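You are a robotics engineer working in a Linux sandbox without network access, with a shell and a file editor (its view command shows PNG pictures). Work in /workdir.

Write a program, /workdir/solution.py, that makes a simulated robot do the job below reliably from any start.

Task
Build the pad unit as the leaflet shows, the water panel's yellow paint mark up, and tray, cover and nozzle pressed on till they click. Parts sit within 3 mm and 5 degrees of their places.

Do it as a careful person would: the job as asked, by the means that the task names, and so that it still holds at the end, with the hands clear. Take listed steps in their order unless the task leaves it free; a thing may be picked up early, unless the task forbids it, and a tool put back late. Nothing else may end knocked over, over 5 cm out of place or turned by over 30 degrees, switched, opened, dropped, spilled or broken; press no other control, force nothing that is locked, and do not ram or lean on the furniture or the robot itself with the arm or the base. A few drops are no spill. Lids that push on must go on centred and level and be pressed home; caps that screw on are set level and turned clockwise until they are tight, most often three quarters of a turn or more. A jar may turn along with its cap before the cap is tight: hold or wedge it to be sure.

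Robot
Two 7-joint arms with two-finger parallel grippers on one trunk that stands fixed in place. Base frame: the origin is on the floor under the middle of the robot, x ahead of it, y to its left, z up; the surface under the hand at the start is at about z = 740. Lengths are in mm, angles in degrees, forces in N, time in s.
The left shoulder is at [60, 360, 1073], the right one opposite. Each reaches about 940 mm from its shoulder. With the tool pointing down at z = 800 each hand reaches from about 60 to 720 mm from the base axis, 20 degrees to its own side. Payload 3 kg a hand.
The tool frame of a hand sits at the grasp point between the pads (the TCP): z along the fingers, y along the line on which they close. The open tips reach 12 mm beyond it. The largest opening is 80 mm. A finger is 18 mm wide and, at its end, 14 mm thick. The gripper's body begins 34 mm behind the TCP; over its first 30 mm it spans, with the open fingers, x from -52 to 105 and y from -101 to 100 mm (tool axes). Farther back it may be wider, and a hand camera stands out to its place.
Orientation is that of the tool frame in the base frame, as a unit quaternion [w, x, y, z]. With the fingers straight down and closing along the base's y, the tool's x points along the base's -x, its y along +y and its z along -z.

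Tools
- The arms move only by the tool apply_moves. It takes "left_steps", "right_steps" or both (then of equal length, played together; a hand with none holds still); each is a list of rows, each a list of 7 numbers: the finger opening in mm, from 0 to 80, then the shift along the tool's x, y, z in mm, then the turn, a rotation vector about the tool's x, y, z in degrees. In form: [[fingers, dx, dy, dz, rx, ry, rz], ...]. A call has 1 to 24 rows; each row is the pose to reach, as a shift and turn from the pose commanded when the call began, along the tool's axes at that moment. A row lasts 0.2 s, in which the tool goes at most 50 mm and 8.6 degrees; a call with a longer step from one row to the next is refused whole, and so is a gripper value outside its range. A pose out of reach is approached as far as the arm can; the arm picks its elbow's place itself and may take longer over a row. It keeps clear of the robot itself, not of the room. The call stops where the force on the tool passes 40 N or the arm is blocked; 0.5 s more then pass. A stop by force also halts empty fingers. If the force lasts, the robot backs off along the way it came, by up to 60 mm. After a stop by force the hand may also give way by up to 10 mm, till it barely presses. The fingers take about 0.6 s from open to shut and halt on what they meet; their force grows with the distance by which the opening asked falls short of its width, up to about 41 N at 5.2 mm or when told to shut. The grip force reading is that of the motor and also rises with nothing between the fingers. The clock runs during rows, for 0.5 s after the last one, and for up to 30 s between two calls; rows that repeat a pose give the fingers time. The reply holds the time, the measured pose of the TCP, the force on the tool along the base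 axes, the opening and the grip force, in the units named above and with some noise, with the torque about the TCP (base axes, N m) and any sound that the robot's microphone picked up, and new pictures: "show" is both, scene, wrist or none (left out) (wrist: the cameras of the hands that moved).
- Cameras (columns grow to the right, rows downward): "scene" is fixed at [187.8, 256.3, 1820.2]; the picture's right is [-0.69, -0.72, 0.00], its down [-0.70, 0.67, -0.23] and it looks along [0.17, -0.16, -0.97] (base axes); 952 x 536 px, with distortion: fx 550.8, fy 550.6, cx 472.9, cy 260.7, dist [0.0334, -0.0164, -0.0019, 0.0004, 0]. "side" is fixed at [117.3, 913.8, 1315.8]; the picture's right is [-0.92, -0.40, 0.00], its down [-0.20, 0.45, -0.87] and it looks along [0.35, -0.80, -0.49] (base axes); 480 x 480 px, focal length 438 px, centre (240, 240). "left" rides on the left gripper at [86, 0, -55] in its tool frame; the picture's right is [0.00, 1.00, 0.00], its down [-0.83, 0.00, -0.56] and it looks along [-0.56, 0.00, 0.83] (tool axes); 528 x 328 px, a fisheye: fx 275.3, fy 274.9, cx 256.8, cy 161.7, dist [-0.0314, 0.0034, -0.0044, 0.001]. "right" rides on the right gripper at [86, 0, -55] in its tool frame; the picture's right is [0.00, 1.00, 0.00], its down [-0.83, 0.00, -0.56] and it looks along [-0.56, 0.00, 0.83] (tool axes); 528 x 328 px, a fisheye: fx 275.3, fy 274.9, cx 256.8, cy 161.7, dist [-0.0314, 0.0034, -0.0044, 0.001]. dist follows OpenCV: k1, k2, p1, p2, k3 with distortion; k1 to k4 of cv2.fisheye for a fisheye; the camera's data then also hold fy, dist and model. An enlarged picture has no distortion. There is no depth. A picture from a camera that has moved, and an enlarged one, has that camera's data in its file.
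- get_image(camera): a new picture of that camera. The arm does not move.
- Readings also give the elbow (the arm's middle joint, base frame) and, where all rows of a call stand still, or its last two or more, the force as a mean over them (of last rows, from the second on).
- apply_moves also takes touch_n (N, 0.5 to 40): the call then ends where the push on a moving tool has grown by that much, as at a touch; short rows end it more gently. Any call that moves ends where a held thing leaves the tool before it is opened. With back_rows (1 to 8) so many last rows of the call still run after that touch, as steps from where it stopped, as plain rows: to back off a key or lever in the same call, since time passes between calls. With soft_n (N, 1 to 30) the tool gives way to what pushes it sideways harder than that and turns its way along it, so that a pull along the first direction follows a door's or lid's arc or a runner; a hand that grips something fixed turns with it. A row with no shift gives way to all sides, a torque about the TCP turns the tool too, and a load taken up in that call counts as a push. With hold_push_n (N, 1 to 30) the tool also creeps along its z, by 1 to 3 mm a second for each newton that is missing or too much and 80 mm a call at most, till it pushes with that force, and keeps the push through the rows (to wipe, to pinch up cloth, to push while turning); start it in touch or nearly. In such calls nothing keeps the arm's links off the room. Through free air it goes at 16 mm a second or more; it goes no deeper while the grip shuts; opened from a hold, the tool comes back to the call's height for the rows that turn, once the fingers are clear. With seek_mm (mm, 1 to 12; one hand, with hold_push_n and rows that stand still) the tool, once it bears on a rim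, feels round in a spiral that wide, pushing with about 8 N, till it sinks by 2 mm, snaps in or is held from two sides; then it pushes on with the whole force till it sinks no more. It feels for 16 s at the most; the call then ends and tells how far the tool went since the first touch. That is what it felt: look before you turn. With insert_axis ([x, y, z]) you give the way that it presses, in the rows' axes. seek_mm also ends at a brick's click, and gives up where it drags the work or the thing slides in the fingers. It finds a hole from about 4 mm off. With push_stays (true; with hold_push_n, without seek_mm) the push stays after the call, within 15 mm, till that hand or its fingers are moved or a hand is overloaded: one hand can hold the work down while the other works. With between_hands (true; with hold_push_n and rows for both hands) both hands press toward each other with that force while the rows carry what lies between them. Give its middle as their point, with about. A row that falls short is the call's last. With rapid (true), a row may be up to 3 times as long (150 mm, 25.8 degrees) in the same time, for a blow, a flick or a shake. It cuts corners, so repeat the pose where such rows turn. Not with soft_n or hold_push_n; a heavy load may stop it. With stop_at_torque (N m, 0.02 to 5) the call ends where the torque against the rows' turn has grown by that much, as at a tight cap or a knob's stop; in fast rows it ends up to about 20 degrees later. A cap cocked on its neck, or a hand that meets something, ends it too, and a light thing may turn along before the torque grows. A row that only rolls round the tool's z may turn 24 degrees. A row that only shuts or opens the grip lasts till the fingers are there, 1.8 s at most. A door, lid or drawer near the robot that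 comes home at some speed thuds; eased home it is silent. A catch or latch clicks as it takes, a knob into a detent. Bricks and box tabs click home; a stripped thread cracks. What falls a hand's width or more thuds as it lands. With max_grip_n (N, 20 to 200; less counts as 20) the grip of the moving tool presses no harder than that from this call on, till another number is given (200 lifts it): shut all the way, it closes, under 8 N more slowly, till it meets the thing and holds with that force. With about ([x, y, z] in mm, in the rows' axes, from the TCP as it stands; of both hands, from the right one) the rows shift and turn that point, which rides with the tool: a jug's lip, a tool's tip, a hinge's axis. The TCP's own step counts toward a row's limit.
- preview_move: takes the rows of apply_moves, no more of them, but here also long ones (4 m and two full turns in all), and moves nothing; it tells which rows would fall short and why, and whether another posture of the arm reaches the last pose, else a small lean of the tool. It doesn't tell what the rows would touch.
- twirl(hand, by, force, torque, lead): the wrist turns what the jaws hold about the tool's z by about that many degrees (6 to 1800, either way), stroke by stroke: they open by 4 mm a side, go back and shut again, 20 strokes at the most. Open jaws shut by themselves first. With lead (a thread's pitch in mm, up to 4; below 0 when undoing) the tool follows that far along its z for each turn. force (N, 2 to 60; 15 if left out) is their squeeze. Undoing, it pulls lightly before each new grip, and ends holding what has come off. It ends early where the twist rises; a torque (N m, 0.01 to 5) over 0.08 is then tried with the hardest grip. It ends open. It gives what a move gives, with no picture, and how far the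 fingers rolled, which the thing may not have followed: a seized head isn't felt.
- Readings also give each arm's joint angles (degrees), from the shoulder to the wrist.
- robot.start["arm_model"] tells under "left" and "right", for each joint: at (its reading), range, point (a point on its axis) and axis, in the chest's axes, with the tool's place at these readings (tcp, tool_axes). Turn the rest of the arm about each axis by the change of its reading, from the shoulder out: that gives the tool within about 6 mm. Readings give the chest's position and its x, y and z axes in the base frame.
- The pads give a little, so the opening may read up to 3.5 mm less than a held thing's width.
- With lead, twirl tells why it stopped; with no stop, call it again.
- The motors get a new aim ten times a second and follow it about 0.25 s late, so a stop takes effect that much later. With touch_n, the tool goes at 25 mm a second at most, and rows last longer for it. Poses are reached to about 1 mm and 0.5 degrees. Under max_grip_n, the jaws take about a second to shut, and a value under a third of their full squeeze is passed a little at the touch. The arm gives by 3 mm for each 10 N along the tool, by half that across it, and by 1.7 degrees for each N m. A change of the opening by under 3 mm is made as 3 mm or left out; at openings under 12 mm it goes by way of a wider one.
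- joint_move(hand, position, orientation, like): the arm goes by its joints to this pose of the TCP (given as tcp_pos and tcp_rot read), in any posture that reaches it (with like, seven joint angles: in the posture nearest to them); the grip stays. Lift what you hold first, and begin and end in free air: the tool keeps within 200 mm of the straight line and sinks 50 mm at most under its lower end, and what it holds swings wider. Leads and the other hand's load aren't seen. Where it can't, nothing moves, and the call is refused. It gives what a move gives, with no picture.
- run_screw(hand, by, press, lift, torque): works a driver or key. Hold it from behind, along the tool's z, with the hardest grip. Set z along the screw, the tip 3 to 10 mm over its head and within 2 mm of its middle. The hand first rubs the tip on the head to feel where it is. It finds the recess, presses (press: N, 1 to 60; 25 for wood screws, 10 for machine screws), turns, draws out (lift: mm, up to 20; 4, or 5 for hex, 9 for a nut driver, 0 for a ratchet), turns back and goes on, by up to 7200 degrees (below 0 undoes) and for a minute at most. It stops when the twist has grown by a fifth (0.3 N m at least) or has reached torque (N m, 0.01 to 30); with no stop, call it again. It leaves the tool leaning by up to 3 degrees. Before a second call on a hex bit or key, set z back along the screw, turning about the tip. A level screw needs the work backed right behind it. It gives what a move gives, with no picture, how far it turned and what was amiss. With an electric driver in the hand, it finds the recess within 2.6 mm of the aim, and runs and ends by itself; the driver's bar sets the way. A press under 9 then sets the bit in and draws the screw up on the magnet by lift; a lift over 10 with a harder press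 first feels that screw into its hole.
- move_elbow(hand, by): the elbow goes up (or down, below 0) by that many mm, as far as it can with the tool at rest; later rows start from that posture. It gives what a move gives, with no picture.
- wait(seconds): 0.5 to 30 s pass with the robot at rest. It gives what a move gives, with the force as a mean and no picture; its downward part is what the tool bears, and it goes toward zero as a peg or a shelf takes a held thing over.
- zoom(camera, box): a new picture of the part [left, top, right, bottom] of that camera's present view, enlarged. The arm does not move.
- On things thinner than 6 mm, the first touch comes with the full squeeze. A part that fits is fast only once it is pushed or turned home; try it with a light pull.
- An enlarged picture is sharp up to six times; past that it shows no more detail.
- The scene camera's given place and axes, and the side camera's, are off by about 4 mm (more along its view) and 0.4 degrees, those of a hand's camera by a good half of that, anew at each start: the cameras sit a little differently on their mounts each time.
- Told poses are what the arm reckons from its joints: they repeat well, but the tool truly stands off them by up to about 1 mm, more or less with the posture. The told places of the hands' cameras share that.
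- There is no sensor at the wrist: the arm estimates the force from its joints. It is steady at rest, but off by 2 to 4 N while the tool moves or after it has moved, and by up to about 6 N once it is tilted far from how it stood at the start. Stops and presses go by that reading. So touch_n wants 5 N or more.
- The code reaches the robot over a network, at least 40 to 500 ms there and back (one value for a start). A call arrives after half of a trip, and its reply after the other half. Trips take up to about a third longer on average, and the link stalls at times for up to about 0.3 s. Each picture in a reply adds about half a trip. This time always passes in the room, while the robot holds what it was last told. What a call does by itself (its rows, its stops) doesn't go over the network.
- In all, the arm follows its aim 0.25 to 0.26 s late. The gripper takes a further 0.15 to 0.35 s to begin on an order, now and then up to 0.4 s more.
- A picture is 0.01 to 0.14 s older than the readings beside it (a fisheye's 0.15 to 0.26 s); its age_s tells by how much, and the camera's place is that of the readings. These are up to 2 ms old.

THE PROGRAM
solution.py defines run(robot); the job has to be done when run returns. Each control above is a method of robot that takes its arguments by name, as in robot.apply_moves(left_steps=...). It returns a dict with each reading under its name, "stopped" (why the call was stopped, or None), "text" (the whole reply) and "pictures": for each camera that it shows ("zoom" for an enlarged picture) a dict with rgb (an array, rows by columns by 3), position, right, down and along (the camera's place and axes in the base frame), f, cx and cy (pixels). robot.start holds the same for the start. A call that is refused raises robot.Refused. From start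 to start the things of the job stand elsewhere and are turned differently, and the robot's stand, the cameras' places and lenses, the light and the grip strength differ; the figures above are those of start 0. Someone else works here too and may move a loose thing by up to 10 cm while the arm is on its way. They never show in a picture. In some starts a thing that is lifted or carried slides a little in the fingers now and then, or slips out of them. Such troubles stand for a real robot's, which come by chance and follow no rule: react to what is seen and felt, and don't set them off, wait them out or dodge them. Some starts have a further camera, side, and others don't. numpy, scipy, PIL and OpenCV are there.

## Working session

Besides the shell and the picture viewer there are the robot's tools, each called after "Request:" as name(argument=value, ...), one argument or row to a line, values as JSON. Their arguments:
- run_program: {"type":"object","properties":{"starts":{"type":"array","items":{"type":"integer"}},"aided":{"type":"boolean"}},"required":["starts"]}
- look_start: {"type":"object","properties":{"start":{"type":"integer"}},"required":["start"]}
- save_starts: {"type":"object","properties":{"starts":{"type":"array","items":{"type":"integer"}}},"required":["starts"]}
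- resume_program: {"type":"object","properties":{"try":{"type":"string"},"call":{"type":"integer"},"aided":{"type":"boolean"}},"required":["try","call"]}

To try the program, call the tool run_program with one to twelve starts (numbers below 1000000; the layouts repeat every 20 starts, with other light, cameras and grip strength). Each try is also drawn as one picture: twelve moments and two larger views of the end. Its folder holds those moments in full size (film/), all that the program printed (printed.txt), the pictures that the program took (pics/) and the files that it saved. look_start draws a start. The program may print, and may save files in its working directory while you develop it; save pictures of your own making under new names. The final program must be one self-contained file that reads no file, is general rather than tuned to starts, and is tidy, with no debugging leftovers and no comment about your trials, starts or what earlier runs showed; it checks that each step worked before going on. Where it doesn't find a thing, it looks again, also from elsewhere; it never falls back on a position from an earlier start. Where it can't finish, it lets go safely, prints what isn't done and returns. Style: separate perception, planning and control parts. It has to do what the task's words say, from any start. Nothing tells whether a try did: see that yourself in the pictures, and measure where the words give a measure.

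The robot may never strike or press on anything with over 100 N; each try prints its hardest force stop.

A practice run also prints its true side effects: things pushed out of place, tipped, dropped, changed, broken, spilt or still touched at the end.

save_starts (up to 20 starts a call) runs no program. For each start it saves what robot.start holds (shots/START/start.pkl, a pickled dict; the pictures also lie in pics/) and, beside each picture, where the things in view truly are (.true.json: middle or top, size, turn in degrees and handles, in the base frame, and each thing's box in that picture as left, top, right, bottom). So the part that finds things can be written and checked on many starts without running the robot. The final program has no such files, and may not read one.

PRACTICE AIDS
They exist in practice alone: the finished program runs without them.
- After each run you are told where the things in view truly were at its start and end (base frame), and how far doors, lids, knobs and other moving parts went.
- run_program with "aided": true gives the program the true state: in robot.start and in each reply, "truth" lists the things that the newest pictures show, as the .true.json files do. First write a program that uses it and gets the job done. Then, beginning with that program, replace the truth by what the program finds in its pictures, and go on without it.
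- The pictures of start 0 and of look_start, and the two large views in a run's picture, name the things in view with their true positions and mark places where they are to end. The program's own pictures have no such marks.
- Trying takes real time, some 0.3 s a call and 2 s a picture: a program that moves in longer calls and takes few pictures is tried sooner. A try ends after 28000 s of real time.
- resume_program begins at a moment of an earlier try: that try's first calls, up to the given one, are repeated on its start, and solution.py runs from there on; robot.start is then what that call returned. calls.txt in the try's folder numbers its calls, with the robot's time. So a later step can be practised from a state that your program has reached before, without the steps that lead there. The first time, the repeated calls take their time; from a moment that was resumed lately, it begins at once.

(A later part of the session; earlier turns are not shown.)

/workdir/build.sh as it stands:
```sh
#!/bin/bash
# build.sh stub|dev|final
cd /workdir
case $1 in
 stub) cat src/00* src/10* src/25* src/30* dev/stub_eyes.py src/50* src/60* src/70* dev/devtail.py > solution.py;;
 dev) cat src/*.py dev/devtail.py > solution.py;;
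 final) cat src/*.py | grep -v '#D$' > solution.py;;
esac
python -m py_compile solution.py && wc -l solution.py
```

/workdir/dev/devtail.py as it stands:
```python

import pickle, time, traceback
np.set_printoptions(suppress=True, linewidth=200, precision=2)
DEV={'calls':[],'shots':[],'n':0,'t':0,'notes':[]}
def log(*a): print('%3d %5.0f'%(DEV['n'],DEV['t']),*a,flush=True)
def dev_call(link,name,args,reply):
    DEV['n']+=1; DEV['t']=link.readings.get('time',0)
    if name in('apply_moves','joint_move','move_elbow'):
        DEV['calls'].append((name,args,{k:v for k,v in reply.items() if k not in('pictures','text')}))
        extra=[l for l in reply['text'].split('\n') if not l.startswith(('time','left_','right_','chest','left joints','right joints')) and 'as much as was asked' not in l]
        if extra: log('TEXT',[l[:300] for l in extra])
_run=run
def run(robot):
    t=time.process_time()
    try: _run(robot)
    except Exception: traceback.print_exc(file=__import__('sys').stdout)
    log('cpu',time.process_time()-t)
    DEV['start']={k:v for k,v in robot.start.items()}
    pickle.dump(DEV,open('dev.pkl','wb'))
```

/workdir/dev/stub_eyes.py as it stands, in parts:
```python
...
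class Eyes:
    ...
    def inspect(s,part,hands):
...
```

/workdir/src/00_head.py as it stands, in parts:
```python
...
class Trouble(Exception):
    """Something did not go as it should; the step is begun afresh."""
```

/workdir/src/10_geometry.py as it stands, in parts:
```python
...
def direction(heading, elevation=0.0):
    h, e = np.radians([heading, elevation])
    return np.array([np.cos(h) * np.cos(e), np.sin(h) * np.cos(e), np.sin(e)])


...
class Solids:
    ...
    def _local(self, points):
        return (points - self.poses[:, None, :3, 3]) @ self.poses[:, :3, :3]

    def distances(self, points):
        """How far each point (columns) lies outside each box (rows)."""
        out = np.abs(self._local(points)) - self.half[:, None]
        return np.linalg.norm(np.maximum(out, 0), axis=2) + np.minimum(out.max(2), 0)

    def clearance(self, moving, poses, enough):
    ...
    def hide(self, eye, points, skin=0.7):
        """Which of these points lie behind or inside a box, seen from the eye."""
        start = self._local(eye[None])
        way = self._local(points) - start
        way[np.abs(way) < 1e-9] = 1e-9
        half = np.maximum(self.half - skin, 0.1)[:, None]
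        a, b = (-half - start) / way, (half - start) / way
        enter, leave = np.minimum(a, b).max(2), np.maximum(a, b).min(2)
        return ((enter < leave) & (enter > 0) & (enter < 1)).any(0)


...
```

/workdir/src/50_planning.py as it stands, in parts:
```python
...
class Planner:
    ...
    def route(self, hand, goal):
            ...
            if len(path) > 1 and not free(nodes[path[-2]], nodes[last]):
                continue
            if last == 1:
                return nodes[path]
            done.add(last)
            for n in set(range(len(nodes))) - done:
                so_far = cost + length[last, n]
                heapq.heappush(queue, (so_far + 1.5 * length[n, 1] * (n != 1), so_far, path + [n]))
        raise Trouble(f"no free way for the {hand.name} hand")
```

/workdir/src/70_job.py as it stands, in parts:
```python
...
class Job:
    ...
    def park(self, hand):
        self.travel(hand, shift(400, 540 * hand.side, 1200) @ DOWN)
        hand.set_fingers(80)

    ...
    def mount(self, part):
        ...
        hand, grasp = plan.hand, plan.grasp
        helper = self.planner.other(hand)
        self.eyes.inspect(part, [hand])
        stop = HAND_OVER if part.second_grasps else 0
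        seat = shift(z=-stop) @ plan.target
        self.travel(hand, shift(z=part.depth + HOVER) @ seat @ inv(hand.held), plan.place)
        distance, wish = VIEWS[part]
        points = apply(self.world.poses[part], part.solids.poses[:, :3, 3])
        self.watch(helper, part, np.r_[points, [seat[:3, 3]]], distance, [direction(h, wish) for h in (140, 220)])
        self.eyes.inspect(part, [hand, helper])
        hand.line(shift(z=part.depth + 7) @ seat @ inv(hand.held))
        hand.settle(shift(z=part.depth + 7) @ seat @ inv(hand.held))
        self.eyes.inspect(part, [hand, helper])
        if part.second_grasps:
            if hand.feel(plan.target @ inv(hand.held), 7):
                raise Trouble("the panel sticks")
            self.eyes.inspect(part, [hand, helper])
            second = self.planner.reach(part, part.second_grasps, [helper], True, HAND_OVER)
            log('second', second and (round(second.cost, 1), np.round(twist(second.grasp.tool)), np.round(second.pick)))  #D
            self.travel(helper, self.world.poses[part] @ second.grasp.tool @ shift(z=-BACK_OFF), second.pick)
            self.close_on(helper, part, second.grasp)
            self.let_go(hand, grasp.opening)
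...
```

```bash
cd /workdir && python - <<'E'
s=open('src/50_planning.py').read()
s=s.replace('''        raise Trouble(f"no free way''','''        log('route', at_ends, len(nodes), len(done), np.round(nodes[:2]))  #D
        raise Trouble(f"no free way''')
open('src/50_planning.py','w').write(s)
E
./build.sh stub; OMP_NUM_THREADS=1 python -m cProfile -s tottime dev/fake.py 7 | grep -E -A14 "route|tottime" | cut -c1-160 | head -60
```

```text
932 solution.py
 62    88 route [30. 30.] 94 22 [[  66.   42.    0.  105. -110.   77.  -31.]
 [ -23.  -32.   -4.  131.   -2.   81.  -26.]]
Traceback (most recent call last):
  File "solution.py", line 928, in run
    try: _run(robot)
         ~~~~^^^^^^^
  File "solution.py", line 913, in run
    Job(robot).run()
    ~~~~~~~~~~~~~~^^
  File "solution.py", line 903, in run
    self.mount(part)
    ~~~~~~~~~~^^^^^^
  File "solution.py", line 861, in mount
    plan = self.take(part)
  File "solution.py", line 837, in take
--
    hand.follow(self.planner.route(hand, q[0]))
                ~~~~~~~~~~~~~~~~~~^^^^^^^^^^^^
  File "solution.py", line 614, in route
    raise Trouble(f"no free way for the {hand.name} hand")
sol.Trouble: no free way for the left hand
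 62    88 cpu 20.469833384
         2941951 function calls (2925593 primitive calls) in 20.965 seconds

   Ordered by: internal time

   ncalls  tottime  percall  cumtime  percall filename:lineno(function)
    64770    9.961    0.000    9.961    0.000 {method 'reduce' of 'numpy.ufunc' objects}
     4116    1.858    0.000    1.858    0.000 solution.py:116(_local)
     3544    1.740    0.000   13.485    0.004 solution.py:119(distances)
    10117    1.188    0.000    1.402    0.000 solution.py:198(forward)
     1803    1.104    0.001    9.643    0.005 solution.py:124(clearance)
    16152    0.614    0.000    3.645    0.000 _linalg.py:2623(norm)
     5833    0.555    0.000    0.603    0.000 _linalg.py:1689(svd)
      428    0.523    0.001    2.878    0.007 solution.py:214(solve)
     7414    0.449    0.000    0.746    0.000 numeric.py:1556(cross)
     4407    0.199    0.000    0.239    0.000 _linalg.py:382(solve)
     1822    0.173    0.000    0.173    0.000 {method 'nonzero' of 'numpy.ndarray' objects}
     1755    0.144    0.000    0.401    0.000 solution.py:238(balls)
     4407    0.142    0.000    0.156    0.000 solution.py:233(_easing)
     7088    0.128    0.000    0.552    0.000 solution.py:28(unit)
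--
       10    0.022    0.002   14.648    1.465 solution.py:575(route)
    45438    0.021    0.000    0.021    0.000 {built-in method numpy.zeros}
    16823    0.020    0.000    0.041    0.000 _linalg.py:207(_commonType)
       58    0.019    0.000    0.019    0.000 {built-in method builtins.compile}
    50644    0.019    0.000    0.019    0.000 {built-in method numpy.array}
    14056    0.017    0.000    0.047    0.000 solution.py:33(pose)
    67/52    0.017    0.000    0.043    0.001 {built-in method _imp.exec_dynamic}
    89036    0.017    0.000    0.025    0.000 numeric.py:1469(<genexpr>)
   136984    0.016    0.000    0.016    0.000 {built-in method _operator.index}
       11    0.015    0.001    3.988    0.363 solution.py:486(strokes)
    19749    0.013    0.000    0.087    0.000 fromnumeric.py:2589(all)
    22834    0.013    0.000    0.013    0.000 {built-in method builtins.sorted}
    69096    0.013    0.000    0.013    0.000 {built-in method numpy.lib.array_utils.normalize_axis_index}
    13166    0.013    0.000    0.032    0.000 {method 'all' of 'numpy.generic' objects}
    16841    0.013    0.000    0.025    0.000 _ufunc_config.py:448(__enter__)
```

```bash
cd /workdir && python - <<'E'
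s=open('src/10_geometry.py').read()
s=s.replace('''        return (points - self.poses[:, None, :3, 3]) @ self.poses[:, :3, :3]
''','''        """The points' coordinates in each box's axes, by axis, box and point."""
        ways = self.poses[:, :3, :3].transpose(2, 0, 1)
        return ways @ points.T - (ways * self.poses[:, :3, 3]).sum(2, keepdims=True)
''')
s=s.replace('''        out = np.abs(self._local(points)) - self.half[:, None]
        return np.linalg.norm(np.maximum(out, 0), axis=2) + np.minimum(out.max(2), 0)
''','''        out = np.abs(self._local(points)) - self.half.T[..., None]
        return np.sqrt((np.maximum(out, 0) ** 2).sum(0)) + np.minimum(out.max(0), 0)
''')
s=s.replace('''        half = np.maximum(self.half - skin, 0.1)[:, None]''','''        half = np.maximum(self.half - skin, 0.1).T[..., None]''')
s=s.replace("np.minimum(a, b).max(2), np.maximum(a, b).min(2)","np.minimum(a, b).max(0), np.maximum(a, b).min(0)")
open('src/10_geometry.py','w').write(s)
s=open('src/70_job.py').read()
s=s.replace("[direction(h, wish) for h in (140, 220)]","[direction(180 - 35 * helper.side, wish)]")
s=s.replace('''        self.eyes.inspect(part, [hand, helper])

    def run''','''        self.eyes.inspect(part, [hand, helper])
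        self.park(helper)
        self.park(hand)

    def run''')
open('src/70_job.py','w').write(s)
E
./build.sh stub; OMP_NUM_THREADS=1 python dev/fake.py 7 | cut -c1-230
```

```text
936 solution.py
===== 7
  3     6 follow left 2 17 want [-23 -32  -4 131  -2  81 -26] off [ 14  -1 -11   0  -6   1   6]
  6     9 follow right 2 8 want [-23 -32  -4 131  -2  81 -26] off [ 7  0 -5  0 -3  0  3]
  8     9 plan strainer ('left', np.float64(6.6), array([  0.,   0.,  24.,  90., 156.,   0.]), 54, array([54., 52.,  5., 72., -4., 57., -0.]), array([36., 41.,  3., 96., -2., 43., 40.]))
 10    17 follow left 2 31 want [54 52  4 72 -4 57  0] off [-2  0  3  0 -3  0  1]
 16    23 grip left strainer 38.0 30.0 [0. 0. 0.]
 20    31 follow left 4 25 want [36 41  3 96 -3 43 40] off [ 2  0 -3  0  2  0 -1]
 20    31 view right [  25.      3.54    1.35  145.83  131.62   17.11 -146.67]
 22    41 follow right 5 43 want [  25    4    1  146  132   17 -147] off [-9  0  9  0  0  0 -1]
 28    44 down False [-0.  0. -8. -0.  0.  0.] False
 36    56 follow right 4 40 want [-23 -32  -4 131  -2  81 -26] off [-6  0  5  0  2  0 -2]
 38    63 follow left 3 27 want [-23 -32  -4 131  -2  81 -26] off [ 8 -1 -7  0 -4  0  3]
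 40    64 plan frame ('left', np.float64(4.0), array([ -23., -128.,  112.,  127.,    0.,  127.]), 40.3, array([  23.,   11.,    4.,  137.,   -1.,   33., -152.]), array([  58.,   35.,    1.,  100., -114.,   69.,  -41.]))
 42    71 follow left 2 32 want [  23   11    4  137   -1   33 -152] off [-3  0  3  0 -1  0  1]
 48    77 grip left frame 12.3 30.0 [0. 0. 0.]
 52    89 follow left 3 42 want [  59   35    0  100 -113   69  -41] off [-2  0  2  0 -1  1  0]
 52    89 view right [ 22.53  -5.62   3.94 102.31  -0.01  84.47 -18.53]
 53    93 follow right 2 15 want [ 23  -6   4 102   0  84 -19] off [-8  0  7  0  1  0 -1]
 59    98 down False [-0.  0. -8. -0. -0.  0.] False
 66   105 follow right 2 15 want [-23 -32  -4 131  -2  81 -26] off [ 8 -1 -6  0 -3  0  3]
 68   115 follow left 3 41 want [-23 -32  -4 131  -2  81 -26] off [10 -1 -8  0 -4  0  4]
 70   116 plan panel ('right', np.float64(6.1), array([   0., -106.,   60.,  -69.,  -69.,  -69.]), 69, array([ -3., -23.,  -0., 144.,  -0.,  59.,  -3.]), array([ -1.,  -4.,  -1., 115.,  89.,  92.,  70.]))
 71   118 follow right 2 9 want [ -3 -23   0 144   0  59  -3] off [-4  0  4  0  2  0 -1]
 77   124 grip right panel 41.0 30.0 [0. 0. 0.]
 81   137 follow right 4 47 want [ -1  -4  -1 115  89  92  70] off [-3  0  3  0  0  0  0]
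 81   137 view left [ 33.33 -50.72  11.75 151.63  -1.39  35.72  15.18]
 82   141 follow left 2 17 want [ 33 -51  12 152  -1  36  15] off [-7 -1  6  0 10  0 -7]
 91   152 second (np.float64(4.0), array([  0.,   0., 113., 127., 127.,   0.]), array([ 37.,  29.,   3.,  53.,  -2.,  99., -51.]))
 92   155 follow left 2 15 want [ 37  29   3  53  -1  99 -51] off [0 0 1 0 0 0 0]
 97   161 grip left panel 41.0 30.0 [0. 0. 0.]
101   172 down False [-0. -0. -8. -0.  0.  0.] False
108   180 follow right 2 23 want [-23 -32  -4 131  -2  81 -26] off [ 1  0 -1  0  0  0  0]
110   186 follow left 2 22 want [-23 -32  -4 131  -2  81 -26] off [ 6  0 -5  0 -3  0  3]
112   187 plan tray ('left', np.float64(3.4), array([  0.,  20.,   1., 127., 127.,   0.]), 80, array([ 41.,  17.,   7., 128.,  -3.,  36., -40.]), array([ 34.,  21.,   4.,  75.,  -1.,  84., -52.]))
114   194 follow left 3 26 want [ 41  17   6 128  -3  36 -40] off [-2  0  2  0 -1  0  1]
119   199 grip left tray 70.5 30.0 [0. 0. 0.]
123   207 follow left 4 26 want [ 34  21   4  75  -1  84 -52] off [ 1  0 -1  0  0  0  0]
123   207 view right [ 19.78 -42.36   5.26 126.97   6.68  66.67  -6.49]
124   211 follow right 2 14 want [ 20 -42   5 127   7  67  -6] off [-9 -1  6  0  6  1 -5]
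130   216 down False [-0. -0. -8.  0.  0.  0.] False
130   216 press [-0. -0. -8.  0.  0.  0.] False [0. 0. 0.]
137   222 follow right 2 14 want [-23 -32  -4 131  -2  81 -26] off [ 8 -1 -6  0 -3  0  3]
138   227 follow left 2 21 want [-23 -32  -4 131  -2  81 -26] off [ 7  0 -5  0 -3  0  3]
139   227 plan cover ('left', np.float64(5.1), array([  0.,   0.,  -1., 127., 127.,   0.]), 44, array([ 10.,  14.,   2., 136.,  -1.,  29.,  12.]), array([ 36.,  23.,   4.,  75.,  -2.,  82., -50.]))
140   231 follow left 2 16 want [ 10  14   2 136  -1  29  12] off [-4  0  4  0 -2  0  1]
146   237 grip left cover 26.0 30.0 [0. 0. 0.]
150   248 follow left 3 36 want [ 36  23   4  75  -2  82 -50] off [-2  0  2  0 -1  0  0]
150   248 view right [  75.88  -67.8   -65.89  150.37 -138.98    3.78  -99.09]
152   256 follow right 2 37 want [  76  -68  -66  150 -139    4  -99] off [-22  31  14  15  86 -37 -72]
158   259 down False [-0. -0. -8.  0.  0.  0.] False
158   259 press [-0. -0. -8.  0.  0.  0.] False [0. 0. 0.]
166   271 follow right 2 38 want [-23 -32  -4 131  -2  81 -26] off [-6  0  4  0  2  0 -2]
167   276 follow left 2 22 want [-23 -32  -4 131  -2  81 -26] off [ 7  0 -5  0 -3  0  3]
169   277 plan nozzle ('right', np.float64(11.7), array([  3.,   0.,  22.,  -0., -90.,  -0.]), 30.5, array([  4.,  15.,   0., 138.,  -0.,  27., -70.]), array([  30.,   -9.,    6.,  133., -127.,   48.,  -41.]))
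169   277 aside nozzle None
Traceback (most recent call last):
  File "solution.py", line 932, in run
    try: _run(robot)
         ~~~~^^^^^^^
  File "solution.py", line 917, in run
    Job(robot).run()
    ~~~~~~~~~~~~~~^^
  File "solution.py", line 907, in run
    self.mount(part)
    ~~~~~~~~~~^^^^^^
  File "solution.py", line 863, in mount
    plan = self.take(part)
  File "solution.py", line 842, in take
    self.move_aside(part)
    ~~~~~~~~~~~~~~~^^^^^^
  File "solution.py", line 850, in move_aside
    raise Trouble(f"there is no room to grasp the {part.name}")
sol.Trouble: there is no room to grasp the nozzle
169   277 cpu 9.510421906
```

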